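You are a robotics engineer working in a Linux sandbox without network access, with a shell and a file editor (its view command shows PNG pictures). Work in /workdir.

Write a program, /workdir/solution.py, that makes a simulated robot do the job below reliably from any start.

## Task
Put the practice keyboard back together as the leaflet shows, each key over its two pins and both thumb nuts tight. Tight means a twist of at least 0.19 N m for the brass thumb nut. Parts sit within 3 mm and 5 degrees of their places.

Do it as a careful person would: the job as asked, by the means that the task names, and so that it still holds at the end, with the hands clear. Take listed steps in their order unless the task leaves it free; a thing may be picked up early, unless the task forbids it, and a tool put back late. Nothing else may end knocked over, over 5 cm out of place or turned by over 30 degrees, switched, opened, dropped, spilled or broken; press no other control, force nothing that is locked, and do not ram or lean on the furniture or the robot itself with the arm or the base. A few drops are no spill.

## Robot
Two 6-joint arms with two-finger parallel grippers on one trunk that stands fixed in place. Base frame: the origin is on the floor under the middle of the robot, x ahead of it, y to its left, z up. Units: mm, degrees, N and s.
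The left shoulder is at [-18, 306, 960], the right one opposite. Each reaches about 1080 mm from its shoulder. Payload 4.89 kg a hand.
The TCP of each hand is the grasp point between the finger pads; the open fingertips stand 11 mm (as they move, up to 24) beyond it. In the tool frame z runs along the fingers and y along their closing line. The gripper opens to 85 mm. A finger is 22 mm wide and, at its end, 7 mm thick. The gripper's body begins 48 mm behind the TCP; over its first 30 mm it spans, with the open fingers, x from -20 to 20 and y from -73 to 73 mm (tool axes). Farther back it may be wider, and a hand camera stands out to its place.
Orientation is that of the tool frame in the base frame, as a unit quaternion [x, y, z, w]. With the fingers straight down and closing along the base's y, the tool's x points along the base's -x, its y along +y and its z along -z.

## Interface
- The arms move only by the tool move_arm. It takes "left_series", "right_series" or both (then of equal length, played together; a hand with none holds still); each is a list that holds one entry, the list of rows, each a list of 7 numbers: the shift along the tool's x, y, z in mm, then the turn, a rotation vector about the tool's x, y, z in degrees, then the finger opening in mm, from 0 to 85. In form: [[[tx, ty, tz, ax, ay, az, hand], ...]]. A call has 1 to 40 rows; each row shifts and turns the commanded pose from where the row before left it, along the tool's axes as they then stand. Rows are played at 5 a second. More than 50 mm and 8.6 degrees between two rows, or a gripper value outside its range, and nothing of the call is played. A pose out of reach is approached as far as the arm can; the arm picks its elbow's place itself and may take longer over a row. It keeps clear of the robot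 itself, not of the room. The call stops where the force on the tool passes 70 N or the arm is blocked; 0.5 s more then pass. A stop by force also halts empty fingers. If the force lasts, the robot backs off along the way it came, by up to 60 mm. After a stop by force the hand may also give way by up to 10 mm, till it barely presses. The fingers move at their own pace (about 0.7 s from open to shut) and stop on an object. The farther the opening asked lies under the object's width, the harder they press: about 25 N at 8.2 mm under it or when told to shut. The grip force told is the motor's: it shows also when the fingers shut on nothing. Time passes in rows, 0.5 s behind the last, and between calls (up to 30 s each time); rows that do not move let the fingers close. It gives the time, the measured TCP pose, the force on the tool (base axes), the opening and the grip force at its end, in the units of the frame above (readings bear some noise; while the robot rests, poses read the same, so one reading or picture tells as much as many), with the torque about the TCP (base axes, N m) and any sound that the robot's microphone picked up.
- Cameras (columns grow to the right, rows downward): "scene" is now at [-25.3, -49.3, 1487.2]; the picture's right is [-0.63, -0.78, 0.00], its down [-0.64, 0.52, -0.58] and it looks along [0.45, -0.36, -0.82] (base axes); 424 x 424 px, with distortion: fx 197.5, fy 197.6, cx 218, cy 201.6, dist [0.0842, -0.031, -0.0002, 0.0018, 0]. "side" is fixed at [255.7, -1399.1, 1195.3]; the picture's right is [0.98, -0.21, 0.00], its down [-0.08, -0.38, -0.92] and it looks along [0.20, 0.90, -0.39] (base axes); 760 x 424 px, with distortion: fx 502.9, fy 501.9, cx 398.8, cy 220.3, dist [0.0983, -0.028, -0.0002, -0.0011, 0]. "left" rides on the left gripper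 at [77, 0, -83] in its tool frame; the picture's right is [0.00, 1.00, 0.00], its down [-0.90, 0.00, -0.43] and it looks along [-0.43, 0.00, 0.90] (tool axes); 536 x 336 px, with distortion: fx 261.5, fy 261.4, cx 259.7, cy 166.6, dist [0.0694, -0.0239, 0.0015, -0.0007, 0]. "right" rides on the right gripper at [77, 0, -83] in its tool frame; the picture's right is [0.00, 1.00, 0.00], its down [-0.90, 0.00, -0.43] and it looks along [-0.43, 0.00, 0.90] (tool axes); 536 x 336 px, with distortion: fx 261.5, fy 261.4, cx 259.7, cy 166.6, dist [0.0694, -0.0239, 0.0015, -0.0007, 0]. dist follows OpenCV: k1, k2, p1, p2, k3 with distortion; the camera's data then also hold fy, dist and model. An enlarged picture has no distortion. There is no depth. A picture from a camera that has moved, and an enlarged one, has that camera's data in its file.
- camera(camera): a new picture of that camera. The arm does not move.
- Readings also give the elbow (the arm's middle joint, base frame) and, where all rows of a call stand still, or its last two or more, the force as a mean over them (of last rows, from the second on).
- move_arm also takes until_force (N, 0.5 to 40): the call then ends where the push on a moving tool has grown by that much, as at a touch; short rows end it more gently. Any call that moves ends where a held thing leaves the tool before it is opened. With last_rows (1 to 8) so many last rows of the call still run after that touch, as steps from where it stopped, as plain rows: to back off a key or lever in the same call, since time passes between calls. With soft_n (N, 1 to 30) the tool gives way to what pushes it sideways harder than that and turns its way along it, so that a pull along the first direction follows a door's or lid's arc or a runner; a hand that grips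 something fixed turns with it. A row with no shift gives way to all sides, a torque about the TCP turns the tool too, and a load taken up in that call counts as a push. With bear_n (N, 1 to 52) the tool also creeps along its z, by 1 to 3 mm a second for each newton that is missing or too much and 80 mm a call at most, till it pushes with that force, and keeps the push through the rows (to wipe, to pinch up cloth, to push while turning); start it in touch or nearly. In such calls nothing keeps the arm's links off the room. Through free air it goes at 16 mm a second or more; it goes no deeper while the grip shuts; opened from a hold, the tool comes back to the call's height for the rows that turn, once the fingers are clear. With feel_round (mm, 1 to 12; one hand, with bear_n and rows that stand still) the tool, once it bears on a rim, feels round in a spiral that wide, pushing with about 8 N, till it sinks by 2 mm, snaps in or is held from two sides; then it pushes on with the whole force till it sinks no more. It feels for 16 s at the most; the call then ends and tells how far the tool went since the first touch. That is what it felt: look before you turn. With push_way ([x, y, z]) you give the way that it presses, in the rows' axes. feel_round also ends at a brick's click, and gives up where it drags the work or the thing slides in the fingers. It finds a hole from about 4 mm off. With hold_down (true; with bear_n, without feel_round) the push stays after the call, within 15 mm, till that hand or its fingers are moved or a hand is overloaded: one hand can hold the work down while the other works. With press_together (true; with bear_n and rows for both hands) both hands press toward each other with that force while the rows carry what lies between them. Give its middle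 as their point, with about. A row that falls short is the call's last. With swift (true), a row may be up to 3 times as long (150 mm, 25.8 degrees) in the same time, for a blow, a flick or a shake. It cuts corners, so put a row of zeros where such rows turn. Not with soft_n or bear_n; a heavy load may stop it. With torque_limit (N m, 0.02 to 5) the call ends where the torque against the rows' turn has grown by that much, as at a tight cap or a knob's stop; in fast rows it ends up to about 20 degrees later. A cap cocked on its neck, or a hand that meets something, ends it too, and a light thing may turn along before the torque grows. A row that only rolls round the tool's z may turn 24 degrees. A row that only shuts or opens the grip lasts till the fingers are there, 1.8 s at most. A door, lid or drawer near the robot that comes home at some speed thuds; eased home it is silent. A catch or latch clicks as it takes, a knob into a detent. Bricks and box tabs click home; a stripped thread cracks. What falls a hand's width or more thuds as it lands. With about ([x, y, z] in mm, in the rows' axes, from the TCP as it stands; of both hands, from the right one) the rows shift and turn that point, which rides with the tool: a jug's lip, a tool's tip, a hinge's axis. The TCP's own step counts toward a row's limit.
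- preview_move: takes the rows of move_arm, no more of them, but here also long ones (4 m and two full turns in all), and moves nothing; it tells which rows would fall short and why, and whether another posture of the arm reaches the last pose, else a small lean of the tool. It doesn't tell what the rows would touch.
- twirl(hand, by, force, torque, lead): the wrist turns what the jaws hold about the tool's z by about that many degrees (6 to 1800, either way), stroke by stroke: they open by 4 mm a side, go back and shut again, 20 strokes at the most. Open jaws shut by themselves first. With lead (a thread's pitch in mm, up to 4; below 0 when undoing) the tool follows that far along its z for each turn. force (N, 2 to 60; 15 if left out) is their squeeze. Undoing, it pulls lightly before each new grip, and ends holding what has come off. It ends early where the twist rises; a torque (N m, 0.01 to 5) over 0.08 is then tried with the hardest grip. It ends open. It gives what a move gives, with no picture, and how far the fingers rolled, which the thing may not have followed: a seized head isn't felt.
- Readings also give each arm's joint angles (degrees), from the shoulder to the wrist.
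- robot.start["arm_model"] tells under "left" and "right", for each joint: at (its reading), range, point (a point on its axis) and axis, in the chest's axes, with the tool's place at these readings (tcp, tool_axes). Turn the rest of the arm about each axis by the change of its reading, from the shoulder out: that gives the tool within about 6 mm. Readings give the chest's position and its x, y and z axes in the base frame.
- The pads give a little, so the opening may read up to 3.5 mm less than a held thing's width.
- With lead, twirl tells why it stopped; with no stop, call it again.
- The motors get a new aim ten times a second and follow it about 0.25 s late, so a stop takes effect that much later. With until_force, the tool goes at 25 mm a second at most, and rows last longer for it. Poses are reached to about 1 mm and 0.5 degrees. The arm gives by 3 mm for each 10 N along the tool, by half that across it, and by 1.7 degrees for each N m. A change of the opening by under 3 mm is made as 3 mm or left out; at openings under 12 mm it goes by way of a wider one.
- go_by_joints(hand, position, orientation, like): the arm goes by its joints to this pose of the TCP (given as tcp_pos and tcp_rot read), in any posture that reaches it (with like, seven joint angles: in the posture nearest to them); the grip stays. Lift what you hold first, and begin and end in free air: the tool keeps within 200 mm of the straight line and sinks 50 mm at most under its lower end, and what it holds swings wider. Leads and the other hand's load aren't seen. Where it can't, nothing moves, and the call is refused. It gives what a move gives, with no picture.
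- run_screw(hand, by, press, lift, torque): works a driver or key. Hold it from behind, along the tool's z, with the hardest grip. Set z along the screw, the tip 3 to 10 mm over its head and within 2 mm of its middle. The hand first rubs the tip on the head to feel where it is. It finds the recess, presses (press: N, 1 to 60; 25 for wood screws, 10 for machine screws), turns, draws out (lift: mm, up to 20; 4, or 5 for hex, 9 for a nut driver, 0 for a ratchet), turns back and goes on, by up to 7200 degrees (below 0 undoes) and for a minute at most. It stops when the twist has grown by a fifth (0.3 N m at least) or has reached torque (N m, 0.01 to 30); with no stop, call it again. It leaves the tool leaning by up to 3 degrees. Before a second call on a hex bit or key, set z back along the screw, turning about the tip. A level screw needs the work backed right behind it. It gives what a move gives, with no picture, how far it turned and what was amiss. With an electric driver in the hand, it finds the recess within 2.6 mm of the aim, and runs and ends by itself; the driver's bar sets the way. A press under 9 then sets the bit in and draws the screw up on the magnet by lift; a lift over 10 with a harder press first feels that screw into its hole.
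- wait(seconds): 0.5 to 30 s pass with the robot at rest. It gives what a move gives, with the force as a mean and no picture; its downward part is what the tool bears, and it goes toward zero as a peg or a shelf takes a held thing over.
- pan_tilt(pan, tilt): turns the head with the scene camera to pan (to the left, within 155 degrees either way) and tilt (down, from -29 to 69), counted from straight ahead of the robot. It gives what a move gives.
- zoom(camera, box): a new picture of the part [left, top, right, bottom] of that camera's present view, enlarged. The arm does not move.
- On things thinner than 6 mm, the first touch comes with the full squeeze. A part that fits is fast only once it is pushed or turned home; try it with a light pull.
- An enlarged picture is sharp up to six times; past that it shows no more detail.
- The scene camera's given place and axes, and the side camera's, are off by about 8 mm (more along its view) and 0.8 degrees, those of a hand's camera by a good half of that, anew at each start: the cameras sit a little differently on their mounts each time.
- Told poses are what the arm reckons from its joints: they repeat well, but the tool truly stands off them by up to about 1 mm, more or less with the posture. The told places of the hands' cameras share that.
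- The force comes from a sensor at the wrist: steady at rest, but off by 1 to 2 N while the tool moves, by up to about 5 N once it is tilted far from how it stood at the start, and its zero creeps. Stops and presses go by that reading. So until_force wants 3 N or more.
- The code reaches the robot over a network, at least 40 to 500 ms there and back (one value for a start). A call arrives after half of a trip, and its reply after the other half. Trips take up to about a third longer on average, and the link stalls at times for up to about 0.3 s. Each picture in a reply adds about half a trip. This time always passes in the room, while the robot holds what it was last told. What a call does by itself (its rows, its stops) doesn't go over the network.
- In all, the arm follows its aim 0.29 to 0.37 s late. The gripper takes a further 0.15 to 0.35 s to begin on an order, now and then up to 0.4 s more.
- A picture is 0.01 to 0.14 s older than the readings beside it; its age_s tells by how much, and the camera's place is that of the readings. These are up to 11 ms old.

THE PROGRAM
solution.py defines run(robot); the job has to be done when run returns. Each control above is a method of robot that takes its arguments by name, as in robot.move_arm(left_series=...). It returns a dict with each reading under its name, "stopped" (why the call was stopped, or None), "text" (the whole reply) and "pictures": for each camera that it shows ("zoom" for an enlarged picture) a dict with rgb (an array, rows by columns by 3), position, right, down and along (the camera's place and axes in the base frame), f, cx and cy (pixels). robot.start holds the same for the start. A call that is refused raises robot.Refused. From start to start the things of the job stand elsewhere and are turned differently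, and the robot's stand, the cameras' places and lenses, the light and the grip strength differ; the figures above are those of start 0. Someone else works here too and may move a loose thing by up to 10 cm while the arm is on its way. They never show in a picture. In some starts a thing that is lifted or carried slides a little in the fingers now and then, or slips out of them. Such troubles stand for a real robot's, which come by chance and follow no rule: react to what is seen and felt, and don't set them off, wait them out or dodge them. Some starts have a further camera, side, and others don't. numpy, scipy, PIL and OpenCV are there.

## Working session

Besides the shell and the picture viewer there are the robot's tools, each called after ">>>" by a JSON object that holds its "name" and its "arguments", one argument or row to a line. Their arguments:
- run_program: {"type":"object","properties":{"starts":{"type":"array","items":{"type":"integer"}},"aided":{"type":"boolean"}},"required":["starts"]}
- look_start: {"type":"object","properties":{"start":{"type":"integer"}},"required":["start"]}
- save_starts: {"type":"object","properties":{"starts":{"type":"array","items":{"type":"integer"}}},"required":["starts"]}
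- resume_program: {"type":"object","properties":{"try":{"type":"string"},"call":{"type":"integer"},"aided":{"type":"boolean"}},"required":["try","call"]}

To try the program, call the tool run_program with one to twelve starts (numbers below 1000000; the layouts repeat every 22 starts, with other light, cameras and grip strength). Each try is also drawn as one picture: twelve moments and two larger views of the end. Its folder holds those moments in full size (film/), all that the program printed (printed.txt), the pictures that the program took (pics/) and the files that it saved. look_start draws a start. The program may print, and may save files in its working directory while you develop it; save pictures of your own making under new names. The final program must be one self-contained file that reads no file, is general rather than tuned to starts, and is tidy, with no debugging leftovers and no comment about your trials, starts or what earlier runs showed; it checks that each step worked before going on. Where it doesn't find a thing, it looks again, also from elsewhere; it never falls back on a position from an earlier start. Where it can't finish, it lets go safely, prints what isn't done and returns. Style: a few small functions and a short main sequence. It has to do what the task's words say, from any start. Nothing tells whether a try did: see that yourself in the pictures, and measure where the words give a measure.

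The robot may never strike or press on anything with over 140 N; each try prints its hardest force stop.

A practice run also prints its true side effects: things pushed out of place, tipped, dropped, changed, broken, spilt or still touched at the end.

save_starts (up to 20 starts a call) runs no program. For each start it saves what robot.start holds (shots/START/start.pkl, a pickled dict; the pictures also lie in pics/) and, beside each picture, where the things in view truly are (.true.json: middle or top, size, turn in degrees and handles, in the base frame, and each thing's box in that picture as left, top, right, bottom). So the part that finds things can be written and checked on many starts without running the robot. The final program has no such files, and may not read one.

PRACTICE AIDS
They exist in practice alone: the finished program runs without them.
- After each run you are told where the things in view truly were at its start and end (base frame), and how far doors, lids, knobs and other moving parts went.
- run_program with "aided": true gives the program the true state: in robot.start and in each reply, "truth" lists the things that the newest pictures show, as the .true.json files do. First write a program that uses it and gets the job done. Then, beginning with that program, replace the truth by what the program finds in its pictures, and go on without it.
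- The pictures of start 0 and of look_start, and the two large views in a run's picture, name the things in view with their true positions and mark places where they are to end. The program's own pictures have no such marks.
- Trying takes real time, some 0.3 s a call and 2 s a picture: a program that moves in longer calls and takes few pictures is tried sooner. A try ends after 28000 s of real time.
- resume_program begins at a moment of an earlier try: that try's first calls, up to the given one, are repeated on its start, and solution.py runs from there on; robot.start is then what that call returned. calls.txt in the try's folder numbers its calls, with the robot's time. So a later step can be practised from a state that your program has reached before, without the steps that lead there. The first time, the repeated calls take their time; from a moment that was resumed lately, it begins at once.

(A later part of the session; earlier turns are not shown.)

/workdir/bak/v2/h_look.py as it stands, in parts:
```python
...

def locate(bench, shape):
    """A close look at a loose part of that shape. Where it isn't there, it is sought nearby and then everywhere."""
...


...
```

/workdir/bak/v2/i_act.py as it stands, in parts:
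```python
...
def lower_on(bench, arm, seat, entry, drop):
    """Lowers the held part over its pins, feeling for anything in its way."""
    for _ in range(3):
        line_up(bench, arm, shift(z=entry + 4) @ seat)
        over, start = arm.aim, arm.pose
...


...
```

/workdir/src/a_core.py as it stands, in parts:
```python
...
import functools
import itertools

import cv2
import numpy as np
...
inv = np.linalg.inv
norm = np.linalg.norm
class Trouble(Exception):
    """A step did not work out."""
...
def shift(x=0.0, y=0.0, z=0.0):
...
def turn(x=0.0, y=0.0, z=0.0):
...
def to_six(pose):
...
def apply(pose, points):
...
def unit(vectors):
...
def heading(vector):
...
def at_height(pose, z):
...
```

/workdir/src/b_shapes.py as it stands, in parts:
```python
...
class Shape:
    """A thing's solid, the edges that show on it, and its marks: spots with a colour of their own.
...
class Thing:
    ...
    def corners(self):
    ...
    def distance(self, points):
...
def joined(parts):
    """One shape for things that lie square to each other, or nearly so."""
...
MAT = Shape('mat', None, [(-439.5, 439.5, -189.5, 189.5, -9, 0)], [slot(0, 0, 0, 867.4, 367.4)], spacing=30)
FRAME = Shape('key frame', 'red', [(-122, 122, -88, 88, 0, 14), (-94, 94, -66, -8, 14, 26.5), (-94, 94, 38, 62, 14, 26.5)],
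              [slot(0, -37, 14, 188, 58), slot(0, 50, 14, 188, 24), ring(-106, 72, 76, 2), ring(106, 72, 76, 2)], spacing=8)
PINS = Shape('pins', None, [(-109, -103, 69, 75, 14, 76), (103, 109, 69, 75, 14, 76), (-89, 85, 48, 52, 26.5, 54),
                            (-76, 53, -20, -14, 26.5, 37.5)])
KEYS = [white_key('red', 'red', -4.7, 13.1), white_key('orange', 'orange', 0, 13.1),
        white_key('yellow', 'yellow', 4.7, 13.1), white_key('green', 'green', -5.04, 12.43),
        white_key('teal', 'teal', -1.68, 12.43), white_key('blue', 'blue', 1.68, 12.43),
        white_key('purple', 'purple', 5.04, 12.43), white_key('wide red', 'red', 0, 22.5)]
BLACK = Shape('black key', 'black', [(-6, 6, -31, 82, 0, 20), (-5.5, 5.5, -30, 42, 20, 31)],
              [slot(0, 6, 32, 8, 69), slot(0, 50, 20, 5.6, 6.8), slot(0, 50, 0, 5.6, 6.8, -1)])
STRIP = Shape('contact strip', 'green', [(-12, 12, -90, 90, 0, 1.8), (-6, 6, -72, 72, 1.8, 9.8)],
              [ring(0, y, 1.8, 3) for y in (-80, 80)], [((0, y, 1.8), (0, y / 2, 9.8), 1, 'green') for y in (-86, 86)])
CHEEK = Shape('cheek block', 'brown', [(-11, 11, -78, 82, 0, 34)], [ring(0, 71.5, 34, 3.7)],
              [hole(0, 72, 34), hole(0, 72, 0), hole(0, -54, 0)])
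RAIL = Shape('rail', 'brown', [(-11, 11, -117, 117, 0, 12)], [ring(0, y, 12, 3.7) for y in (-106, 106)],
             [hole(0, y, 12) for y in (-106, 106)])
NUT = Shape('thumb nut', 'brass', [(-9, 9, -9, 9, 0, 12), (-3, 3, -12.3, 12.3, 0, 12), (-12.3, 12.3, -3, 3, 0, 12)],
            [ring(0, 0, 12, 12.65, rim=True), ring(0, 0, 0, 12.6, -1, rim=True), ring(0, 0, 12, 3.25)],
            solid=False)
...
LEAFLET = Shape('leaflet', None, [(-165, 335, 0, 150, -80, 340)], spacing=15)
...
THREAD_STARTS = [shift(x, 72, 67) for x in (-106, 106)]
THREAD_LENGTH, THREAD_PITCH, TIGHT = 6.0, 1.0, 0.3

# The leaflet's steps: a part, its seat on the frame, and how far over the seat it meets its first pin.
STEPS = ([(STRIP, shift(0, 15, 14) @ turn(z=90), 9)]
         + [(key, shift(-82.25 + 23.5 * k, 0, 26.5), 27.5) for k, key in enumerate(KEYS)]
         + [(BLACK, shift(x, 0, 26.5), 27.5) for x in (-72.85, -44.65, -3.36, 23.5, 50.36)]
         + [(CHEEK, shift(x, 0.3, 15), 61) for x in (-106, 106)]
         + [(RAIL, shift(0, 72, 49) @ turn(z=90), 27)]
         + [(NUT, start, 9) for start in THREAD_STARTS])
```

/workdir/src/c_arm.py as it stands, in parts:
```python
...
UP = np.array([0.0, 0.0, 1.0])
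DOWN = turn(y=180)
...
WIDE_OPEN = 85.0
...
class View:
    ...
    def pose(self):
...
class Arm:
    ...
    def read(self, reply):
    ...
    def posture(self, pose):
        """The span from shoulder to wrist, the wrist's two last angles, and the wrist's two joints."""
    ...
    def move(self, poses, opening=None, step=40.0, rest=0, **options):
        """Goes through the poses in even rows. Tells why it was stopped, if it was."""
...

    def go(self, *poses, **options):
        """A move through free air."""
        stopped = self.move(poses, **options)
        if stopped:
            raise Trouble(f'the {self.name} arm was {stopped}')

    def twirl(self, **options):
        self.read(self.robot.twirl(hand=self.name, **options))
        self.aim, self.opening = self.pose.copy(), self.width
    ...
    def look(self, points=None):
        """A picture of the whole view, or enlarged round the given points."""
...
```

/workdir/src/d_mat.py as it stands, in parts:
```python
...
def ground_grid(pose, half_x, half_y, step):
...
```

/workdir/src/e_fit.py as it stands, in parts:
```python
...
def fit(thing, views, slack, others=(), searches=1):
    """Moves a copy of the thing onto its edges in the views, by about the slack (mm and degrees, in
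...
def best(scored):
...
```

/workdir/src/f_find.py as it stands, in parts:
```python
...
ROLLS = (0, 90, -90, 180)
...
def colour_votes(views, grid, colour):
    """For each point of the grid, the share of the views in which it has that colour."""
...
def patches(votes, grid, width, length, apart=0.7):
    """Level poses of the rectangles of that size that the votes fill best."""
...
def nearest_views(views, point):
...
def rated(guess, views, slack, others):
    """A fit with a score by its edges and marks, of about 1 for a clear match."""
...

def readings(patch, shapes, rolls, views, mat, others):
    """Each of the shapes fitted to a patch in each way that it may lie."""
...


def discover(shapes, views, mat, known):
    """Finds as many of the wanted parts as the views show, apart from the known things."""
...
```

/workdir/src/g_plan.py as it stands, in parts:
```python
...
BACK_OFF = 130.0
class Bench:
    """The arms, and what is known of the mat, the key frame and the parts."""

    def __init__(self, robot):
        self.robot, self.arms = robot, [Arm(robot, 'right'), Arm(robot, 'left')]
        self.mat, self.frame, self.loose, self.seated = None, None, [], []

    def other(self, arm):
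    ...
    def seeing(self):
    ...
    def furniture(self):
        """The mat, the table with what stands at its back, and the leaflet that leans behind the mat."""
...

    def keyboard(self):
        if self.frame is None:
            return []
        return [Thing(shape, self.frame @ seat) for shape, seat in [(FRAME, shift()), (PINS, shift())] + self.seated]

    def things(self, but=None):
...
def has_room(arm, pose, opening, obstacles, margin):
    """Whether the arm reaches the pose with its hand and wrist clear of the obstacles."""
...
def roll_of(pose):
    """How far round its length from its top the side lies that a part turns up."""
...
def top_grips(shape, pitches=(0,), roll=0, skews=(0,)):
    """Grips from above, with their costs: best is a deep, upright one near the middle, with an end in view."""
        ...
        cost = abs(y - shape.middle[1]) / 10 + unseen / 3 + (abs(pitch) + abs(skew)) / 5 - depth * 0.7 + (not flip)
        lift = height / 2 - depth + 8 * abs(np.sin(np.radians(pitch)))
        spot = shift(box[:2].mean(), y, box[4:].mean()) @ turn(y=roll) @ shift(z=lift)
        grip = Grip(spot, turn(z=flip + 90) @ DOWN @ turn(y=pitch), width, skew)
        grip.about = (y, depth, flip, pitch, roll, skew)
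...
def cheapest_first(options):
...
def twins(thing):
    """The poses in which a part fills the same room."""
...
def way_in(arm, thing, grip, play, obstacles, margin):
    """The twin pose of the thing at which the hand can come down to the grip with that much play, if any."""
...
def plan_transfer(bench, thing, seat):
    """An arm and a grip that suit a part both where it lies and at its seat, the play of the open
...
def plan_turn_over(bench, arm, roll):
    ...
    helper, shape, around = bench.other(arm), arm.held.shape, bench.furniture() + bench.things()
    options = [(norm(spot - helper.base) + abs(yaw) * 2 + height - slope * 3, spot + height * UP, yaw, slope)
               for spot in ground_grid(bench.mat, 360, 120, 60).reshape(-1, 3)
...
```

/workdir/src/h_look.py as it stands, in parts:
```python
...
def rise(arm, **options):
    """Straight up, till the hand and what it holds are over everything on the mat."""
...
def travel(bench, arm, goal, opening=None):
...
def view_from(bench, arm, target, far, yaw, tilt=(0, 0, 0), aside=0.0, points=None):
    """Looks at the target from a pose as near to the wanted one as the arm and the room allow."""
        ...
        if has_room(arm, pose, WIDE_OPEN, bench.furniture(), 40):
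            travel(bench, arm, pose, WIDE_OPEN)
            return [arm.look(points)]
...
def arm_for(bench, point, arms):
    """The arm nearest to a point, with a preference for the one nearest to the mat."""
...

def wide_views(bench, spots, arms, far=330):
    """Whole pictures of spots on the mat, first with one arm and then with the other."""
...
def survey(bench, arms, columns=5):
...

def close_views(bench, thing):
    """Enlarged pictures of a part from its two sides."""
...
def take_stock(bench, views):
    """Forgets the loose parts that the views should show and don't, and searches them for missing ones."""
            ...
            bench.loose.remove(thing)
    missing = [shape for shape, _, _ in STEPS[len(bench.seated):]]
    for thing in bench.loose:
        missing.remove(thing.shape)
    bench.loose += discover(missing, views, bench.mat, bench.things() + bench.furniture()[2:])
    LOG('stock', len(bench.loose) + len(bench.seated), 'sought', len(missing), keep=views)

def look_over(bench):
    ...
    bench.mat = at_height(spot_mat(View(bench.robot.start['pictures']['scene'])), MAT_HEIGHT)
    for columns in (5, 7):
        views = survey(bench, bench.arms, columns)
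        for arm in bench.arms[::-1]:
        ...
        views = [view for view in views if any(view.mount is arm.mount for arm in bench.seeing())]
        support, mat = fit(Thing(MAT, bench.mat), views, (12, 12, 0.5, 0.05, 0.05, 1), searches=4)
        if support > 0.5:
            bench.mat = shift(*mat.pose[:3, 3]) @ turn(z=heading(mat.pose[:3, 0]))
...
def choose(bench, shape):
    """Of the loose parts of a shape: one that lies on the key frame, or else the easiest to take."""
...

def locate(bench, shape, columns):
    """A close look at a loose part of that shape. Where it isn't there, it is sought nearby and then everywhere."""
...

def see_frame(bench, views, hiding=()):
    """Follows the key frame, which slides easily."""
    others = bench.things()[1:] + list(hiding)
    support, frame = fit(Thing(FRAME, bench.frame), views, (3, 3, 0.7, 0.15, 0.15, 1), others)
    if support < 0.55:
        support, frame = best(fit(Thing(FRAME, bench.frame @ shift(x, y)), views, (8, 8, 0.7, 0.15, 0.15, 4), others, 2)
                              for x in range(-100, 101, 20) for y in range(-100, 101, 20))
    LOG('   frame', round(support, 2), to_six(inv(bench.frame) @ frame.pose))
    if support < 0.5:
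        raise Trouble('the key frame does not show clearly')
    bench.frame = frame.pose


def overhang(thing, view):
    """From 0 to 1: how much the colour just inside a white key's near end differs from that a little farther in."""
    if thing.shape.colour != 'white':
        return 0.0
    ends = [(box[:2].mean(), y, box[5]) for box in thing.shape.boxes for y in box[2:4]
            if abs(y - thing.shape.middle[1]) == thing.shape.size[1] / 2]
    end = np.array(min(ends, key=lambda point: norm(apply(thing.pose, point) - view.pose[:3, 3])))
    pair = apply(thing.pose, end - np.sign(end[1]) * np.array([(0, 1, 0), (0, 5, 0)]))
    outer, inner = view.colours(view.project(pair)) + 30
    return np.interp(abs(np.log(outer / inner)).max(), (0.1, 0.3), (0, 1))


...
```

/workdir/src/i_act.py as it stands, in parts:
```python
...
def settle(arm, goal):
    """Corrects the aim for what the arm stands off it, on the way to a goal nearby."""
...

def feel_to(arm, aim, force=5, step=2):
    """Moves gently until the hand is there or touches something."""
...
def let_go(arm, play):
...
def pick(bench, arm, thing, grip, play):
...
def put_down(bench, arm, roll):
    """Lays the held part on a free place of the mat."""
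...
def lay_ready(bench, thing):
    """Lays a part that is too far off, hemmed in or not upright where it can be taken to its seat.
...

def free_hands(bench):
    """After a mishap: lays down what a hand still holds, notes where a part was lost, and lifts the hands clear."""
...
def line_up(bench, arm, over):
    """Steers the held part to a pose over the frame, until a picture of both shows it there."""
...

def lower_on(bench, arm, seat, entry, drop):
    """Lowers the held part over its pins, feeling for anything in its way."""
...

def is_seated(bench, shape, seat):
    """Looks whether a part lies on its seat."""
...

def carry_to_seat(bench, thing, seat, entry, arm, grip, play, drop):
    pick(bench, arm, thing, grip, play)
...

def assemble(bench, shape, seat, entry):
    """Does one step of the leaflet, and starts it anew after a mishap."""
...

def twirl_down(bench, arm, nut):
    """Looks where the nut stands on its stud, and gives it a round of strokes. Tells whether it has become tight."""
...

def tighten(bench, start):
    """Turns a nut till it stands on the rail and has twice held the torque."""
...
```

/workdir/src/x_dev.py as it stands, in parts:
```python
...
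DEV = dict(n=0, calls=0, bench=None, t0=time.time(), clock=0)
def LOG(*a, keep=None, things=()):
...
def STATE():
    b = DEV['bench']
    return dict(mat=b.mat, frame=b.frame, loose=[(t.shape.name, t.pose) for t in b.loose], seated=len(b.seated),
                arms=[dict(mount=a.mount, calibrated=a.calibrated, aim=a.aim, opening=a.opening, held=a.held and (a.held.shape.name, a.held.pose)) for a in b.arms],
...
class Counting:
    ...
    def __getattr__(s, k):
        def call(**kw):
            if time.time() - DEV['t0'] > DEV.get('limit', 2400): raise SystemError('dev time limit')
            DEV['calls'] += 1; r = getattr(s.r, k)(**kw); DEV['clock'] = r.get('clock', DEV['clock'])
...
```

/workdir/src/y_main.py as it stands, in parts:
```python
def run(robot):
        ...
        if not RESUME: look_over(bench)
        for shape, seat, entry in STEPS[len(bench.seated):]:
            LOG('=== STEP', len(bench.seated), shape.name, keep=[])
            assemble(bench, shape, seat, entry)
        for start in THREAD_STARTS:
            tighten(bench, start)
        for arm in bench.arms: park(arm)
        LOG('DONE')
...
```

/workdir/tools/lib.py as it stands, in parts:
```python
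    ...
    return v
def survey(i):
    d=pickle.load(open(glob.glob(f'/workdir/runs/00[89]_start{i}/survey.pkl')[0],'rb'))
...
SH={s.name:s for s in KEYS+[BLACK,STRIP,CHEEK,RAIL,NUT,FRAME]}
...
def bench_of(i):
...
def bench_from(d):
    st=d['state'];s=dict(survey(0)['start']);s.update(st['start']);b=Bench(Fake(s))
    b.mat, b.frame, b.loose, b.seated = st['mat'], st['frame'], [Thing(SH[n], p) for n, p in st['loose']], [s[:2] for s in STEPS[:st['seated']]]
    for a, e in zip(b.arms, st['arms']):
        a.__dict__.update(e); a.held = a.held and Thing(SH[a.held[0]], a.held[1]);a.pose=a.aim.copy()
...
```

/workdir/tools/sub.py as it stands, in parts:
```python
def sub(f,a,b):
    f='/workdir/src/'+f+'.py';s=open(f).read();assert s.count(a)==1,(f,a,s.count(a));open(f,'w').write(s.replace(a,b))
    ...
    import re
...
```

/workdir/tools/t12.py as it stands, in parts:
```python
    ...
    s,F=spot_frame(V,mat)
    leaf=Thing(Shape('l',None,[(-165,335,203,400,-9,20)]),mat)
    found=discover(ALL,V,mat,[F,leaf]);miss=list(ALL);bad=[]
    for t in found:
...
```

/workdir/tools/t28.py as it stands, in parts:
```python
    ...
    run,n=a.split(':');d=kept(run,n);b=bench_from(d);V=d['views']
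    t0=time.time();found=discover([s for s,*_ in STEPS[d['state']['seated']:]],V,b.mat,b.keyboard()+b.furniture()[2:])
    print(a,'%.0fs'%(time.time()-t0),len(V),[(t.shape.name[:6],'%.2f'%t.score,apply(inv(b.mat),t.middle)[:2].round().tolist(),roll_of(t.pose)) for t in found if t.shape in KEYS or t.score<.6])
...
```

```bash
cd /workdir/tools && cat > e1.py <<'EOF'
from sub import *
# --- shapes
sub('b_shapes','''# The leaflet's steps: a part, its seat on the frame, and how far over the seat it meets its first pin.
STEPS = ([(STRIP, shift(0, 15, 14) @ turn(z=90), 9)]
         + [(key, shift(-82.25 + 23.5 * k, 0, 26.5), 27.5) for k, key in enumerate(KEYS)]
         + [(BLACK, shift(x, 0, 26.5), 27.5) for x in (-72.85, -44.65, -3.36, 23.5, 50.36)]
         + [(CHEEK, shift(x, 0.3, 15), 61) for x in (-106, 106)]
         + [(RAIL, shift(0, 72, 49) @ turn(z=90), 27)]
         + [(NUT, start, 9) for start in THREAD_STARTS])''','''
def way_down(pin, neighbour=0, x=0.0, y=0.0):
    """Points over a seat, from the height of its first pin on. They swerve round the edge of a neighbour's top."""
    return [(0, 0, pin)] + [(x, y, neighbour + 3), (x, y, neighbour - 2), (0, 0, neighbour / 2)] * bool(neighbour)


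# The leaflet's steps: a part, its seat on the frame, and its way there.
STEPS = ([(STRIP, shift(0, 15, 14) @ turn(z=90), way_down(9))]
         + [(key, shift(-82.25 + 23.5 * k, 0, 26.5), way_down(27.5, 20, x=0.7)) for k, key in enumerate(KEYS)]
         + [(BLACK, shift(x, 0, 26.5), way_down(27.5, 20, y=1.0)) for x in (-72.85, -44.65, -3.36, 23.5, 50.36)]
         + [(CHEEK, shift(106 * side, 0.3, 15), way_down(61, 32, x=0.8 * side)) for side in (-1, 1)]
         + [(RAIL, shift(0, 72, 49) @ turn(z=90), way_down(27))]
         + [(NUT, start, way_down(9)) for start in THREAD_STARTS])''')
# --- arm
put('c_arm','    def go','''
    def go(self, *poses, **options):
        """A move through free air."""
        stopped = self.move(poses, **options)
        if stopped or norm((self.aim - self.pose)[:3, 3]) > 30:
            self.aim = self.pose.copy()
            raise Trouble(f'the {self.name} arm was {stopped or "short of its goal"}')
''')
# --- finding
put('f_find','def readings','''
def perch(patch, length, others):
    """How far a long part on that patch of ground is lifted and tilted by the things under it."""
    points = np.array([(0, y, z) for y in np.linspace(-0.4, 0.4, 41) * length for z in range(0, 80, 2)])
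    solid = np.min([other.distance(apply(patch, points)) for other in others], 0) < 0
    _, y, z = points[solid | (points[:, 2] == 0)].T
    return min((((z - np.tan(np.radians(tilt)) * y).max(), tilt) for tilt in sorted(range(-42, 43, 3), key=abs)),
               key=lambda rest: rest[0])


def readings(patch, shapes, rolls, views, mat, others):
    """Each of the shapes fitted to a patch in each way that it may lie."""
    found, views = [], nearest_views(views, patch[:3, 3])
    beyond = (abs(apply(inv(mat), patch[:3, 3])[:2]) - MAT.size[:2] / 2).max()
    patch = at_height(patch, mat[2, 3] - np.interp(beyond, (-5, 15), (0, MAT.size[2] - 2)))
    lift, tilt = perch(patch, shapes[0].size[1], others)
    slack = np.array([7, 9, 7, 7, 10, 3] if lift else [7, 9, 4, 3, 10, 2.5] if beyond > -20 else [6, 8, 1.5, 0.5, 1.5, 2.5])
    for shape, roll, yaw in itertools.product(shapes, rolls, (0, 180)):
        if not (yaw and shape in (STRIP, RAIL, NUT) or roll == 180 and shape in (RAIL, NUT)):
            middle = patch @ shift(z=lift + shape.size[0 if roll % 180 else 2] / 2) @ turn(x=tilt)
            guess = Thing(shape, middle @ turn(z=yaw) @ turn(y=roll) @ shift(*-shape.middle))
            found.append(rated(guess, views, slack[[2, 1, 0, 5, 4, 3]] if roll % 180 else slack, others))
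    return found
''')
put('f_find','def discover','''
def discover(shapes, views, mat, known, leaflet):
    """Finds as many of the wanted parts as the views show, apart from the known things: first the clear,
    upright ones, then those that lie otherwise, and last those that lie on top of something."""
    found = []
    for colour, length in sorted({(shape.colour, shape.size[1]) for shape in shapes}, reverse=True):
        alike = [shape for shape in shapes if (shape.colour, shape.size[1]) == (colour, length)]
        width, _, height = alike[0].size
        grids = {lift: ground_grid(mat @ shift(0, 50, lift + height / 2 - 2), 500, 265, 2.5) for lift in (0, 22, 48)}
        votes_at = functools.cache(lambda lift: colour_votes(views, grids[lift], colour))
        for lift, rolls, enough, apart in ((0, ROLLS[:1], 0.85, 0.7), (0, ROLLS, 0.65, 0.7), (0, ROLLS, 0.45, 0.25),
                                           (22, ROLLS, 0.45, 0.5), (48, ROLLS, 0.45, 0.5)):
            if not alike:
                break
            grid, votes = grids[lift], votes_at(lift)
            for thing in known + found:
                votes[votes > 0] *= thing.distance(grid[votes > 0]) > 4
            spots = (spot for spot in patches(votes, grid, width, length, apart) if leaflet.distance(spot[None, :3, 3]) > 12)
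            scored = [pair for patch in itertools.islice(spots, len(alike) + 3)
                      for pair in readings(patch, list(dict.fromkeys(alike)), rolls, views, mat, known + found)]
            for score, thing in sorted(scored, key=lambda pair: -pair[0]):
                thing.score = score
                if score > enough and thing.shape in alike and not any(map(thing.overlaps, known + found + [leaflet])):
                    found.append(thing)
                    alike.remove(thing.shape)
    return found
''')
# --- bench
sub('g_plan','''    """The arms, and what is known of the mat, the key frame and the parts."""''','''    """The arms, the poses of the mat and the key frame, and the parts. Seated ones are given in the frame's axes."""''')
sub('g_plan','''        self.mat, self.frame, self.loose, self.seated = None, None, [], []
''','''        self.mat, self.frame, self.loose, self.seated, self.built = None, None, [], [], FRAME

    def add_seated(self, part):
        self.seated.append(part)
        self.built = joined([Thing(FRAME, shift())] + [part for part in self.seated if part.shape is not NUT])
''')
put('g_plan','    def keyboard','''
    def keyboard(self):
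        return [Thing(self.built, self.frame), Thing(PINS, self.frame)]
''')
# --- looking
sub('h_look',"travel(bench, arm, pose, WIDE_OPEN)","travel(bench, arm, pose, None if arm.held else WIDE_OPEN)")
put('h_look','def close_views','''
def close_views(bench, thing, arm, far=270):
    """Enlarged pictures of a thing from its two sides."""
    along = unit(thing.pose[:3, 1] * (1, 1, 0))
    around = np.vstack([thing.corners + offset for offset in corners([(-15, 15, -15, 15, 0, 0)])])
    return [view for tilt in (-24, 24) for view in
            view_from(bench, arm, thing.middle, far, heading(thing.middle - arm.base), along * tilt, points=around)]
''')
sub('h_look','''    missing = [shape for shape, _, _ in STEPS[len(bench.seated):]]
    for thing in bench.loose:
        missing.remove(thing.shape)
    bench.loose += discover(missing, views, bench.mat, bench.things() + bench.furniture()[2:])
''','''    missing = list((Counter(step[0] for step in STEPS) - Counter(part.shape for part in bench.seated + bench.loose)).elements())
    bench.loose += discover(missing, views, bench.mat, bench.things(), bench.furniture()[2])
''')
sub('a_core','import itertools\n','import itertools\nfrom collections import Counter\n')
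sub('h_look','''        support, mat = fit(Thing(MAT, bench.mat), views, (12, 12, 0.5, 0.05, 0.05, 1), searches=4)
''','''        support, mat = best(fit(Thing(MAT, bench.mat @ shift(u, v)), views, (12, 12, 0.5, 0.05, 0.05, 1), searches=4)
                            for u in (0, -25, 25, -50, 50) for v in (0, -25, 25))
        LOG('mat', round(support, 2), mat and to_six(inv(bench.mat) @ mat.pose))
''')
put('h_look','def locate','''
def inspect(bench, thing):
    """A close look at a loose part. Gives a score and what is really there, which may be another white key."""
    views, others = close_views(bench, thing, arm_for(bench, thing.middle, bench.seeing())), bench.things(but=thing)
    patch = shift(*thing.middle) @ turn(z=heading(thing.pose[:3, 1]) - 90)
    scored = [rated(thing, views, (3, 3, 3, 2, 4, 2), others)] + readings(patch, [thing.shape], ROLLS, views, bench.mat, others)
    if thing.shape in KEYS and best(scored)[0] < 0.95:
        scored += readings(patch, KEYS[len(bench.seated) - 1:], ROLLS, views, bench.mat, others)
    score, seen = best(scored)
    LOG('close', round(score, 2), seen.shape.name, to_six(inv(thing.pose) @ seen.pose), 'at', apply(inv(bench.mat), seen.middle).round(), roll_of(seen.pose), keep=views, things=[seen])
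    return best(scored)


def locate(bench, shape, columns):
    """Finds a loose part of that shape. Where it isn't as last seen, it is sought nearby and then everywhere."""
    if not choose(bench, shape):
        take_stock(bench, survey(bench, bench.seeing(), columns))
    for _ in range(4):
        thing = choose(bench, shape)
        if not thing:
            break
        score, seen = inspect(bench, thing)
        bench.loose.remove(thing)
        if score > 0.55:
            bench.loose = [Thing(shape, part.pose) if part.shape is seen.shape else part for part in bench.loose] + [seen]
            if seen.shape is shape:
                return seen
        else:
            u, v, _ = apply(inv(bench.mat), thing.middle)
            take_stock(bench, wide_views(bench, [(u - 80, v - 40), (u, v + 40), (u + 80, v - 40)], bench.seeing(), far=300))
    raise Trouble(f'the {shape.name} was not found')
''')
put('h_look','def see_frame','''
def see_frame(bench, views, hiding=()):
    """Follows the key frame, which slides easily, by its own edges and those of the parts on it."""
    keyboard, *others = bench.things() + list(hiding)
    support, seen = fit(keyboard, views, (3, 3, 0.7, 0.15, 0.15, 1), others)
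    LOG('   frame', round(support, 2), to_six(inv(bench.frame) @ seen.pose))
    if support < 0.56:
        raise Trouble('the keyboard is not where it was')
    bench.frame = seen.pose


def seek_frame(bench, arm):
    """Finds the key frame again, from far enough to see all of it even if it has been moved."""
    keyboard = Thing(bench.built, at_height(shift(*bench.frame[:3, 3]), bench.mat[2, 3] + 3) @ turn(z=heading(bench.frame[:3, 0])))
    u, v, _ = apply(inv(bench.mat), keyboard.middle)
    views = wide_views(bench, [(u - 50, v - 30), (u + 50, v - 30)], [arm])
    for steps, yaws in ((range(-12, 13, 12), (0,)), (range(-108, 109, 18), (0,)), (range(-108, 109, 18), (-12, 12, -24, 24))):
        support, seen = best(fit(Thing(bench.built, keyboard.pose @ shift(x, y) @ turn(z=yaw)), views,
                                 (8, 8, 1, 0.15, 0.15, 4), searches=2) for x in steps for y in steps for yaw in yaws)
        LOG('seek', round(support, 2), to_six(inv(bench.frame) @ seen.pose), keep=views)
        if support > 0.66:
            bench.frame = seen.pose
            return
''')
# --- acting
put('i_act','def lower_on','''
def lower_on(bench, arm, seat, way, drop):
    """Lowers the held part over its pins. Where it meets something, it goes back up and tries a little aside."""
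    height = way[0][2] + 4
    for x, y in ((0, 0), (0, 0), (0.5, 0), (-0.5, 0), (0, 0.7), (0, -0.7)):
        line_up(bench, arm, shift(x, y, height) @ seat)
        over, low_enough = arm.aim, arm.pose[2, 3] - height + max(drop + 1.5, 4)
        feel_to(arm, *(shift(*bench.frame[:3, :3] @ (point - height * UP)) @ over for point in way + [drop * UP]))
        LOG('lowered', round(low_enough - arm.pose[2, 3], 1), 'drop', drop, arm.force)
        if arm.pose[2, 3] > low_enough and arm.held.shape is NUT:
            arm.move([arm.aim], rest=2, bear_n=4, feel_round=4)
            LOG('felt', round(low_enough - arm.pose[2, 3], 1))
        if arm.pose[2, 3] < low_enough:
            return
        arm.go(shift(z=3) @ over, step=8, rest=2)
    raise Trouble(f'the {arm.held.shape.name} does not go over its pins')
''')
put('i_act','def feel_to','''
def feel_to(arm, *poses, force=5, step=2):
    """Moves gently until the hand is there or touches something."""
    stopped = arm.move(poses, step=step, until_force=force)
    if stopped and 'force' not in stopped:
        raise Trouble(f'the {arm.name} arm was {stopped}')
''')
EOF
python e1.py; cd ..; grep -h "as was asked" runs/019_start1/log.txt | head -2 | cut -c1-200; sed -n '1,4p' runs/019_start1/calls.txt | cut -c1-200
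```

```text
[178|372|459]    ! move_arm stopped in row 9 (left hand): the force on the tool changed by as much as was asked; the commanded p []
[183|379|472]    ! move_arm stopped in row 11 (left hand): the force on the tool changed by as much as was asked; the commanded  []
1 1.4 s move_arm
2 4.7 s move_arm
3 7.9 s move_arm
4 8.2 s zoom
```

```bash
cd /workdir/tools && cat > e1.py <<'EOF'
from sub import *
sub('g_plan',"[Thing(FRAME, shift())] + [part for part in self.seated if part.shape is not NUT])","[Thing(FRAME, shift())] + self.seated)")
sub('g_plan',"""self.built = None, None, [], [], FRAME
""","""self.built = None, None, [], [], FRAME
        self.survey_columns = itertools.cycle((5, 6, 7, 8))
""")
sub('g_plan','''        lift = height / 2 - depth + 8 * abs(np.sin(np.radians(pitch)))
''','''        toe = 8 * np.sign(pitch) * bool(skew)
        lift = height / 2 - depth + (8 - abs(toe)) * abs(np.sin(np.radians(pitch)))
''')
sub('g_plan',"DOWN @ turn(y=pitch), width, skew)","DOWN @ turn(y=pitch) @ shift(toe), width, skew)")
sub('g_plan',"(norm(spot - helper.base) + abs(yaw) * 2","(abs(norm(spot - helper.base) - 850) + abs(yaw) * 2")
put('h_look','def survey','''
def survey(bench, arms):
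    """Pictures of the whole mat and its surroundings, each time from other places."""
    columns = next(bench.survey_columns)
    spots = [(u, v) for k, u in enumerate(np.linspace(420, -420, columns)) for v in (-130, 130)[::1 - 2 * (k % 2)]]
    return wide_views(bench, spots, arms, far=430 - 20 * columns)
''')
sub('h_look','''    for columns in (5, 7):
        views = survey(bench, bench.arms, columns)''','''    for _ in range(3):
        views = survey(bench, bench.arms)''')
sub('h_look',"def locate(bench, shape, columns):","def locate(bench, shape):")
sub('h_look',"survey(bench, bench.seeing(), columns)","survey(bench, bench.seeing())")
put('h_look','def close_views','''
def close_views(bench, arm, thing, along):
    """Enlarged pictures of a thing from the two sides of a line along it."""
    around = np.vstack([thing.corners + offset for offset in corners([(-15, 15, -15, 15, 0, 0)])])
    return [view for tilt in (-24, 24) for view in view_from(
        bench, arm, thing.middle, 270, heading(thing.middle - arm.base), unit(along * (1, 1, 0)) * tilt, points=around)]
''')
sub('h_look','''    views, others = close_views(bench, thing, arm_for(bench, thing.middle, bench.seeing())), bench.things(but=thing)
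    patch = shift''','''    views = close_views(bench, arm_for(bench, thing.middle, bench.seeing()), thing, thing.pose[:3, 1])
    others, patch = bench.things(but=thing), shift''')
sub('h_look','''def wide_views''','''def arm_at_frame(bench):
    return min(bench.seeing(), key=lambda arm: norm((arm.pose - bench.frame)[:3, 3]) - 1000 * bool(arm.held))


def wide_views''')
sub('h_look',"def seek_frame(bench, arm):","def seek_frame(bench):")
sub('h_look',"(u + 50, v - 30)], [arm])","(u + 50, v - 30)], [arm_at_frame(bench)])")
put('i_act','def free_hands','''
def recover(bench):
    """After a mishap: notes where a part was lost, lifts the hands clear, finds the key frame again,
    and lays down what a hand still holds."""
    for arm in sorted(bench.arms, key=lambda arm: (arm.held is not None, -arm.pose[2, 2])):
        arm.move([arm.aim], rest=3)
        if arm.held and arm.width < 4:
            lost, arm.held = Thing(arm.held.shape, arm.pose @ arm.held.pose), None
            bench.loose.append(Thing(lost.shape, shift(z=bench.mat[2, 3] - lost.corners[:, 2].min()) @ lost.pose))
        if arm.opening == 0 and (not arm.held or bench.other(arm).held):
            let_go(arm, 8)
        if bench.other(arm).held and norm((arm.pose - bench.other(arm).pose)[:3, 3]) < BACK_OFF:
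            arm.go(arm.aim @ shift(z=-BACK_OFF), step=15)
        rise(arm, step=10)
    seek_frame(bench)
    for arm in bench.arms:
        if arm.held:
            put_down(bench, arm, roll_of(arm.pose @ arm.held.pose))


def persist(bench, step, *details):
    """Repeats a step until it tells that it is done."""
    troubled = False
    for _ in range(DEV.get('tries', 14)):
        try:
            if troubled:
                recover(bench)
            troubled = False
            if step(bench, *details):
                return
        except Trouble as trouble:
            print(trouble)
            LOG('TROUBLE', trouble, [apply(inv(bench.frame), a.pose[:3, 3]) for a in bench.arms if a.held])
            troubled = True
    raise Trouble('the step failed too often')
''')
put('i_act','def is_seated','''
def is_seated(bench, thing, seat):
    """Looks whether a part lies on its seat, and if so counts it to the keyboard."""
    shape, thing.pose = thing.shape, bench.frame @ seat
    views = close_views(bench, arm_at_frame(bench), Thing(FRAME, bench.frame @ shift(z=25)), thing.pose[:3, 1])
    see_frame(bench, views)
    support, seen = best(fit(Thing(shape, bench.frame @ shift(z=z) @ seat), views, (1, 1, 3, 2, 1, 0.5), bench.keyboard(), 2)
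                         for z in (0, 6))
    miss = apply(inv(bench.frame @ seat), seen.corners) - shape.corners
    LOG('seated', round(support, 2), to_six(inv(bench.frame @ seat) @ seen.pose), abs(miss).max(0), keep=views, things=[seen])
    thing.pose = seen.pose
    if support < 0.55 or norm(miss.mean(0)) > 2.2 or norm(miss, axis=1).max() > 3.5:
        return False
    bench.loose.remove(thing)
    bench.add_seated(Thing(shape, inv(bench.frame) @ seen.pose))
    return True
''')
put('i_act','def carry_to_seat','''
def carry_to_seat(bench, thing, seat, way, arm, grip, play, drop):
    seated = way_in(arm, Thing(thing.shape, bench.frame @ shift(z=drop) @ seat), grip, 4,
                    bench.furniture() + bench.things(but=thing), 0.6)
    pick(bench, arm, thing, grip, play)
    travel(bench, arm, seated @ grip.pose)
    lower_on(bench, arm, seat, way, drop)
    let_go(arm, 4)
    bench.loose.append(Thing(thing.shape, bench.frame @ seat))
    rise(arm, step=20)
''')
put('i_act','def assemble','''
def assemble(bench, shape, seat, way):
    """Does the next thing that a step of the leaflet needs. Tells whether its part is seated."""
    for thing in bench.loose:
        near = norm((thing.middle - apply(bench.frame @ seat, shape.middle))[:2]) < 15
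        if thing.shape is shape and near and is_seated(bench, thing, seat):
            return True
    thing = locate(bench, shape)
    plan = not roll_of(thing.pose) and plan_transfer(bench, thing, seat)
    if plan:
        carry_to_seat(bench, thing, seat, way, *plan)
    else:
        lay_ready(bench, thing)
    return False
''')
put('i_act','def twirl_down','''
def tighten(bench, nut):
    """Looks where a nut stands on its stud and gives it a round of strokes. Tells whether it is tight on the rail."""
    thing, grip = Thing(NUT, bench.frame @ nut.pose), cheapest_first(top_grips(NUT))[0][0]
    arm = arm_for(bench, thing.middle, bench.seeing())
    goal = min((twin @ grip.pose for twin in twins(thing)), key=lambda tool: abs(arm.posture(tool)[2]))
    travel(bench, arm, goal, grip.width + 14)
    arm.go(shift(z=15) @ goal, step=10, rest=2)
    view = arm.look()
    see_frame(bench, [view])
    support, seen = best(fit(Thing(NUT, bench.frame @ nut.pose @ shift(z=z)), [view], (0.3, 0.3, 2, 0.05, 0.05, 0.05))
                         for z in (0, -3))
    LOG('  nut', round(support, 2), to_six(inv(bench.frame) @ seen.pose), keep=[view], things=[seen])
    if support < 0.5:
        raise Trouble('the thumb nut does not show on its stud')
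    nut.pose = at_height(nut.pose, (inv(bench.frame) @ seen.pose)[2, 3])
    feel_to(arm, settle(arm, seen.pose @ inv(thing.pose) @ goal), step=3)
    stopped = arm.twirl(by=800, lead=THREAD_PITCH, torque=TIGHT)
    LOG('TWIRL', arm.reply['fingers rolled'], to_six(inv(goal) @ arm.pose))
    return 'the torque asked for' in (stopped or '') and nut.pose[2, 3] < THREAD_END + 2.5
''')
s=open('/workdir/src/i_act.py').read();i=s.rindex('def tighten(bench, start)');open('/workdir/src/i_act.py','w').write(s[:i])
sub('b_shapes',"THREAD_LENGTH, THREAD_PITCH, TIGHT = 6.0, 1.0, 0.3","THREAD_END, THREAD_PITCH, TIGHT = 61.0, 1.0, 0.3")
sub('x_dev',"seated=len(b.seated),","seated=len(b.seated), built=[t.pose for t in b.seated],")
sub('x_dev',"""b.mat, b.frame, b.loose, b.seated = st['mat'], st['frame'], [Thing(SH[n], p) for n, p in st['loose']], [s[:2] for s in STEPS[:st['seated']]]
""","""b.mat, b.frame, b.loose = st['mat'], st['frame'], [Thing(SH[n], p) for n, p in st['loose']]
        for k in range(st['seated']): b.add_seated(Thing(STEPS[k][0], st['built'][k] if 'built' in st else STEPS[k][1]))
""")
sub('x_dev',"DEV.get('limit', 2400)","DEV.get('limit', 5400)")
sub('y_main',"""        for shape, seat, entry in STEPS[len(bench.seated):]:
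            LOG('=== STEP', len(bench.seated), shape.name, keep=[])
            assemble(bench, shape, seat, entry)
        for start in THREAD_STARTS:
            tighten(bench, start)
""","""        for step in STEPS[len(bench.seated):]:
            LOG('=== STEP', len(bench.seated), step[0].name, keep=[])
            persist(bench, assemble, *step)
        for start in THREAD_STARTS:
            nut = Thing(NUT, start)
            LOG('=== STEP', 19, 'tighten', keep=[])
            for _ in range(2):
                persist(bench, tighten, nut)
""")
s=open('lib.py').read().replace("""b.mat, b.frame, b.loose, b.seated = st['mat'], st['frame'], [Thing(SH[n], p) for n, p in st['loose']], [s[:2] for s in STEPS[:st['seated']]]
""","""b.mat, b.frame, b.loose = st['mat'], st['frame'], [Thing(SH[n], p) for n, p in st['loose']]
    for k in range(st['seated']): b.add_seated(Thing(STEPS[k][0], st['built'][k] if 'built' in st else STEPS[k][1]))
""");open('lib.py','w').write(s)
s=open('t28.py').read().replace("b.keyboard()+b.furniture()[2:]","b.keyboard(),b.furniture()[2]");open('t28.py','w').write(s)
s=open('t12.py').read().replace("leaf=Thing(Shape('l',None,[(-165,335,203,400,-9,20)]),mat)","leaf=Thing(LEAFLET,mat@shift(0,205,-9)@turn(x=-30))").replace("[F,leaf]","[F,Thing(PINS,F.pose)],leaf");open('t12.py','w').write(s)
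EOF
python e1.py; cd ..; export OMP_NUM_THREADS=1; cat tools/t14.py; python tools/t28.py 019_start1:1 019_start13:1 | cut -c1-420
```

```text
exec(open('tools/lib.py').read())
for i in map(int,sys.argv[1:]):
    b=bench_of(i);t0=time.time();out=[]
    for k,(shape,seat,entry) in enumerate(STEPS):
        c=[t for t in b.loose if t.shape is shape]
        if c:
            t=c[0];p=not roll_of(t.pose) and plan_transfer(b,t,seat)
            if not p:
                t1=time.time();q=plan_lift(b,t);s=f"\n   {shape.name} d={int(norm((t.middle-b.arms[0].base)[:2]))} at {apply(inv(b.mat),t.middle)[:2].round()} lift {q and (q[0].name[0],q[1].about,q[2])}"
                if q:
                    a=q[0];a.aim=way_in(a,t,q[1],q[2],b.furniture()+b.things(t),1.5)@q[1].pose;a.held=Thing(shape,q[1].held);b.loose.remove(t)
                    try:
                        if roll_of(t.pose):
                            bf,af,h,rg=plan_turn_over(b,a,roll_of(t.pose));a.held=Thing(shape,rg.held);a.aim=af@rg.pose
                            s+=f" turn at {apply(inv(b.mat),af[:3,3]).round()} slope {90-angle(af[:3,1],UP):.0f} wrist {b.other(a).posture(af@h.pose@shift(z=-130))[3][1].round()}"
                        t=plan_put_down(b,a,0);s+=f" down {apply(inv(b.mat),t.middle)[:2].round()} then {plan_transfer(b,t,seat) is not None}"
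                    except Trouble as e: s+=' '+str(e)
                    b.loose.append(t);a.held=None
                out.append(s+' %.0fs'%(time.time()-t1))
            b.loose.remove(t)
        b.seated.append((shape,seat))
    print(i,'%.0fs'%(time.time()-t0),' '.join(out))
019_start1:1 22s 10 [('teal d', '1.11', [-292.0, 95.0], 0), ('orange', '1.10', [-236.0, 95.0], 0), ('wide r', '1.05', [-236.0, -95.0], 0), ('blue d', '1.04', [-348.0, -95.0], 0), ('red do', '1.03', [-292.0, -95.0], 0), ('yellow', '1.03', [-418.0, -119.0], 0), ('purple', '0.89', [-180.0, 95.0], 0), ('green ', '0.83', [-180.0, -95.0], 0)]
019_start13:1 20s 9 [('wide r', '1.08', [-206.0, -86.0], 0), ('red do', '1.07', [-292.0, -94.0], 0), ('yellow', '1.05', [-404.0, -94.0], 0), ('purple', '1.03', [-180.0, 95.0], 0), ('orange', '1.03', [-236.0, 95.0], 0), ('blue d', '1.03', [-348.0, -95.0], 0), ('teal d', '1.01', [-292.0, 95.0], 0), ('green ', '0.97', [-111.0, -132.0], 0), ('black ', '0.59', [276.0, -106.0], 0)]
```

```bash
cd /workdir; export OMP_NUM_THREADS=1; nproc; (python tools/t12.py 0 1 2 3 4 5 6 7 8 9 10 > /tmp/a.txt &  python tools/t12.py 11 12 13 14 15 16 17 18 19 20 21 > /tmp/b.txt; wait); cat /tmp/a.txt /tmp/b.txt | sed 's/missing \[\] bad \[\] //; s/low \[\] //; s/tilt \[\]//' | cut -c1-200
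```

```text
1
0 frame 0.83 16.2s 
1 frame 0.78 18.3s 
2 frame 0.78 18.5s tilt [('cheek ', 89)]
3 frame 0.81 18.0s 
4 frame 0.83 19.5s 
5 frame 0.89 17.5s 
6 frame 0.62 17.7s low [('black ', '0.57'), ('black ', '0.57'), ('black ', '0.56'), ('black ', '0.54'), ('black ', '0.52')] 
7 frame 0.74 20.4s 
8 frame 0.84 23.7s low [('rail', '0.49'), ('cheek ', '0.48')] tilt [('cheek ', 79)]
9 frame 0.87 19.6s missing [] bad [('teal dot key', 1, -90)] tilt [('teal d', 90)]
10 frame 0.79 16.3s 
11 frame 0.78 23.4s 
12 frame 0.83 18.5s 
13 frame 0.74 22.2s missing [] bad [('black key', 589, -91)] low [('black ', '0.56'), ('black ', '0.49')] tilt [('contac', 20), ('thumb ', 6), ('black ', 109)]
14 frame 0.83 19.7s missing [] bad [('yellow dot key', 1, -59)] tilt [('yellow', 88)]
15 frame 0.81 19.5s 
16 frame 0.79 18.9s tilt [('teal d', 7)]
17 frame 0.87 18.2s missing [] bad [('black key', 1, -171)] tilt [('black ', 90)]
18 frame 0.87 17.7s 
19 frame 0.74 21.8s missing [] bad [('black key', 3, -1)] 
20 frame 0.81 18.7s 
21 frame 0.76 27.2s 
```

```bash
cd /workdir; export OMP_NUM_THREADS=1; sed -i 's/b.seated.append((shape,seat))/b.add_seated(Thing(shape,seat))/' tools/t14.py; timeout 550 python tools/t14.py 2 9 13 14 17 | cut -c1-210
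```

```text
2 6s 
   cheek block d=819 at [-470.   88.] lift ('l', (0, 9, 0, 0, -90, 0), 14) turn at [-61. 113. 114.] slope 30 wrist [ 363. -192. 1031.] down [-140.   80.] then True 1s 
   thumb nut d=913 at [192. 130.] lift ('r', (0, 9, 180, 15, 0, 0), 14) down [200.  20.] then True 0s 
   thumb nut d=1038 at [356. 181.] lift ('r', (0, 9, 180, 38, 0, 0), 14) down [260. -20.] then True 0s
9 27s 
   contact strip d=1065 at [328. 149.] lift None 14s 
   teal dot key d=682 at [-457.  -86.] lift ('l', (-20, 9, 0, 0, 90, -55), 14) turn at [-121.   57.  120.] slope 30 wrist [ 352. -197. 1033.] down [-240.  100.] then True 8s 
   thumb nut d=1009 at [349.  65.] lift ('r', (0, 9, 180, 30, 0, 0), 14) down [220. -80.] then True 0s 
   thumb nut d=951 at [211.  87.] lift ('r', (0, 9, 180, 15, 0, 0), 14) down [180. -60.] then True 0s
13 14s 
   black key d=957 at [-321.  205.] lift None 9s 
   thumb nut d=1045 at [346. 175.] lift ('r', (0, 7, 180, -38, 0, 0), 14) down [260. -40.] then True 1s 
   thumb nut d=949 at [131. 164.] lift ('l', (0, 9, 180, 15, 0, 0), 14) down [ 20. 120.] then True 0s
14 5s 
   yellow dot key d=691 at [-500. -117.] lift ('l', (0, 9, 0, 0, -90, 0), 14) turn at [-359.   57.  120.] slope 30 wrist [ 248. -100. 1031.] down [-280.  100.] then True 1s 
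   thumb nut d=967 at [155. 161.] lift ('r', (0, 9, 180, 30, 0, 0), 14) down [100.  20.] then True 0s 
   thumb nut d=898 at [390. -61.] lift ('r', (0, 9, 180, 15, 0, 0), 14) down [ 360. -140.] then True 0s
17 3s 
   black key d=692 at [472. -34.] lift ('r', (0, 9, 0, 0, -90, 0), 14) turn at [-166. -116.  104.] slope 30 wrist [ 169.   31. 1016.] down [-220.   -0.] then True 0s
```

View /workdir/start0/pics/000_side.png

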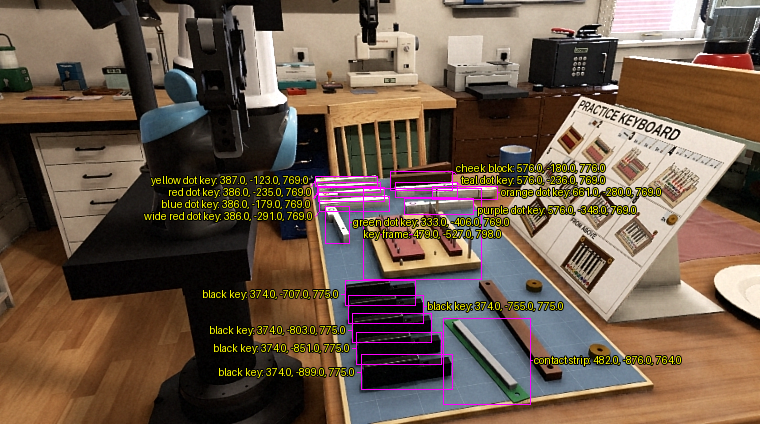

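```bash
cd /workdir; ls runs/019_start14 | grep -v "^k" ; ls runs/019_start14/film; python -c "
from PIL import Image;import glob
for f in glob.glob('runs/019_start14/film/*')[:2]: print(f,Image.open(f).size)"
```

```text
calls.txt
film
film.png
log.txt
pics
printed.txt
solution.py
00_0s.png
01_54s.png
02_90s.png
03_186s.png
04_298s.png
05_413s.png
06_635s.png
07_824s.png
08_1019s.png
09_1259s.png
10_1470s.png
11_1766s.png
runs/019_start14/film/03_186s.png (640, 400)
runs/019_start14/film/10_1470s.png (640, 400)
```

```bash
cd /workdir; export OMP_NUM_THREADS=1; cat > tools/t29.py <<'EOF'
exec(open('tools/lib.py').read())
b=bench_of(9);t=[t for t in b.loose if t.shape is STRIP][0]
for a in b.arms:
    print(a.name,[round(norm((apply(t.pose,(0,y,9))-a.base)[:2])) for y in(-90,-70,0,70,90)],'dir',heading(t.middle-a.base),heading(t.pose[:3,1]))
a=b.arms[0];h=heading(t.middle-a.base)
for pitch in(30,38,45,50,55,60):
  for flip in (0,180):
    ok=[]
    for off in range(-60,61,15):
        r=[r for r in range(800,1200,5) if has_room(a,shift(*a.base[:2],772)@turn(z=h)@shift(r)@turn(z=off)@turn(y=-pitch)@DOWN@turn(z=flip)@shift(z=-24),12,b.furniture(),1.5)]
        ok.append(max(r,default=0))
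    print(pitch,flip,ok)
EOF
python tools/t29.py; grep -A8 "STEP 0" runs/019_start9/log.txt | cut -c1-150
```

```text
right [1112, 1101, 1066, 1035, 1026] dir 11.435713872964289 129.77441658399516
left [1305, 1286, 1219, 1153, 1135] dir -31.035485214904323 129.77441658399516
30 0 [960, 985, 1005, 1020, 1025, 1020, 1010, 990, 960]
30 180 [960, 985, 1005, 0, 875, 1020, 1010, 990, 960]
38 0 [970, 1000, 1025, 1040, 1045, 1045, 1030, 1005, 975]
38 180 [970, 1000, 1025, 0, 840, 1045, 1030, 1005, 975]
45 0 [975, 1005, 1035, 1055, 1060, 1055, 1040, 1015, 980]
45 180 [975, 1005, 1035, 0, 800, 1055, 1040, 1015, 980]
50 0 [975, 1010, 1040, 1060, 1070, 1065, 1050, 1020, 985]
50 180 [975, 1010, 1040, 0, 0, 1065, 1050, 1020, 985]
55 0 [0, 0, 0, 0, 0, 0, 0, 0, 0]
55 180 [975, 1010, 1040, 0, 0, 1065, 1050, 1025, 990]
60 0 [0, 0, 0, 0, 0, 0, 0, 0, 0]
60 180 [970, 1005, 800, 0, 0, 930, 1050, 1025, 990]
[50|84|144] === STEP 0 contact strip #2
[52|108|163] close 1.07 [ 0.86  0.24 -0.66 -0.52 -0.55 -0.49] at [328. 150.   4.] 0 #3
[55|122|196] pregrasp right (-50, 7, 0, -38, 0, 55) 14 0.85 [ 0.14  0.21  0.41 -0.04 -0.01  0.09] #4
[57|126|199]    down [-0.19 -0.34 -0.19  0.07  0.17 -0.1 ]
[58|128|202]    closed 0.0 [ 0.18 -0.41  2.84]
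[58|128|202] TROUBLE the fingers missed the contact strip []
[64|136|214] close 0.36 [ -7.74  11.11  13.26   3.03 -90.48   3.15] at [340. 161.  13.] 90 #5
[70|142|221] stock 19 sought 1 #6
[70|142|221] TROUBLE the contact strip is not where it was expected []
```

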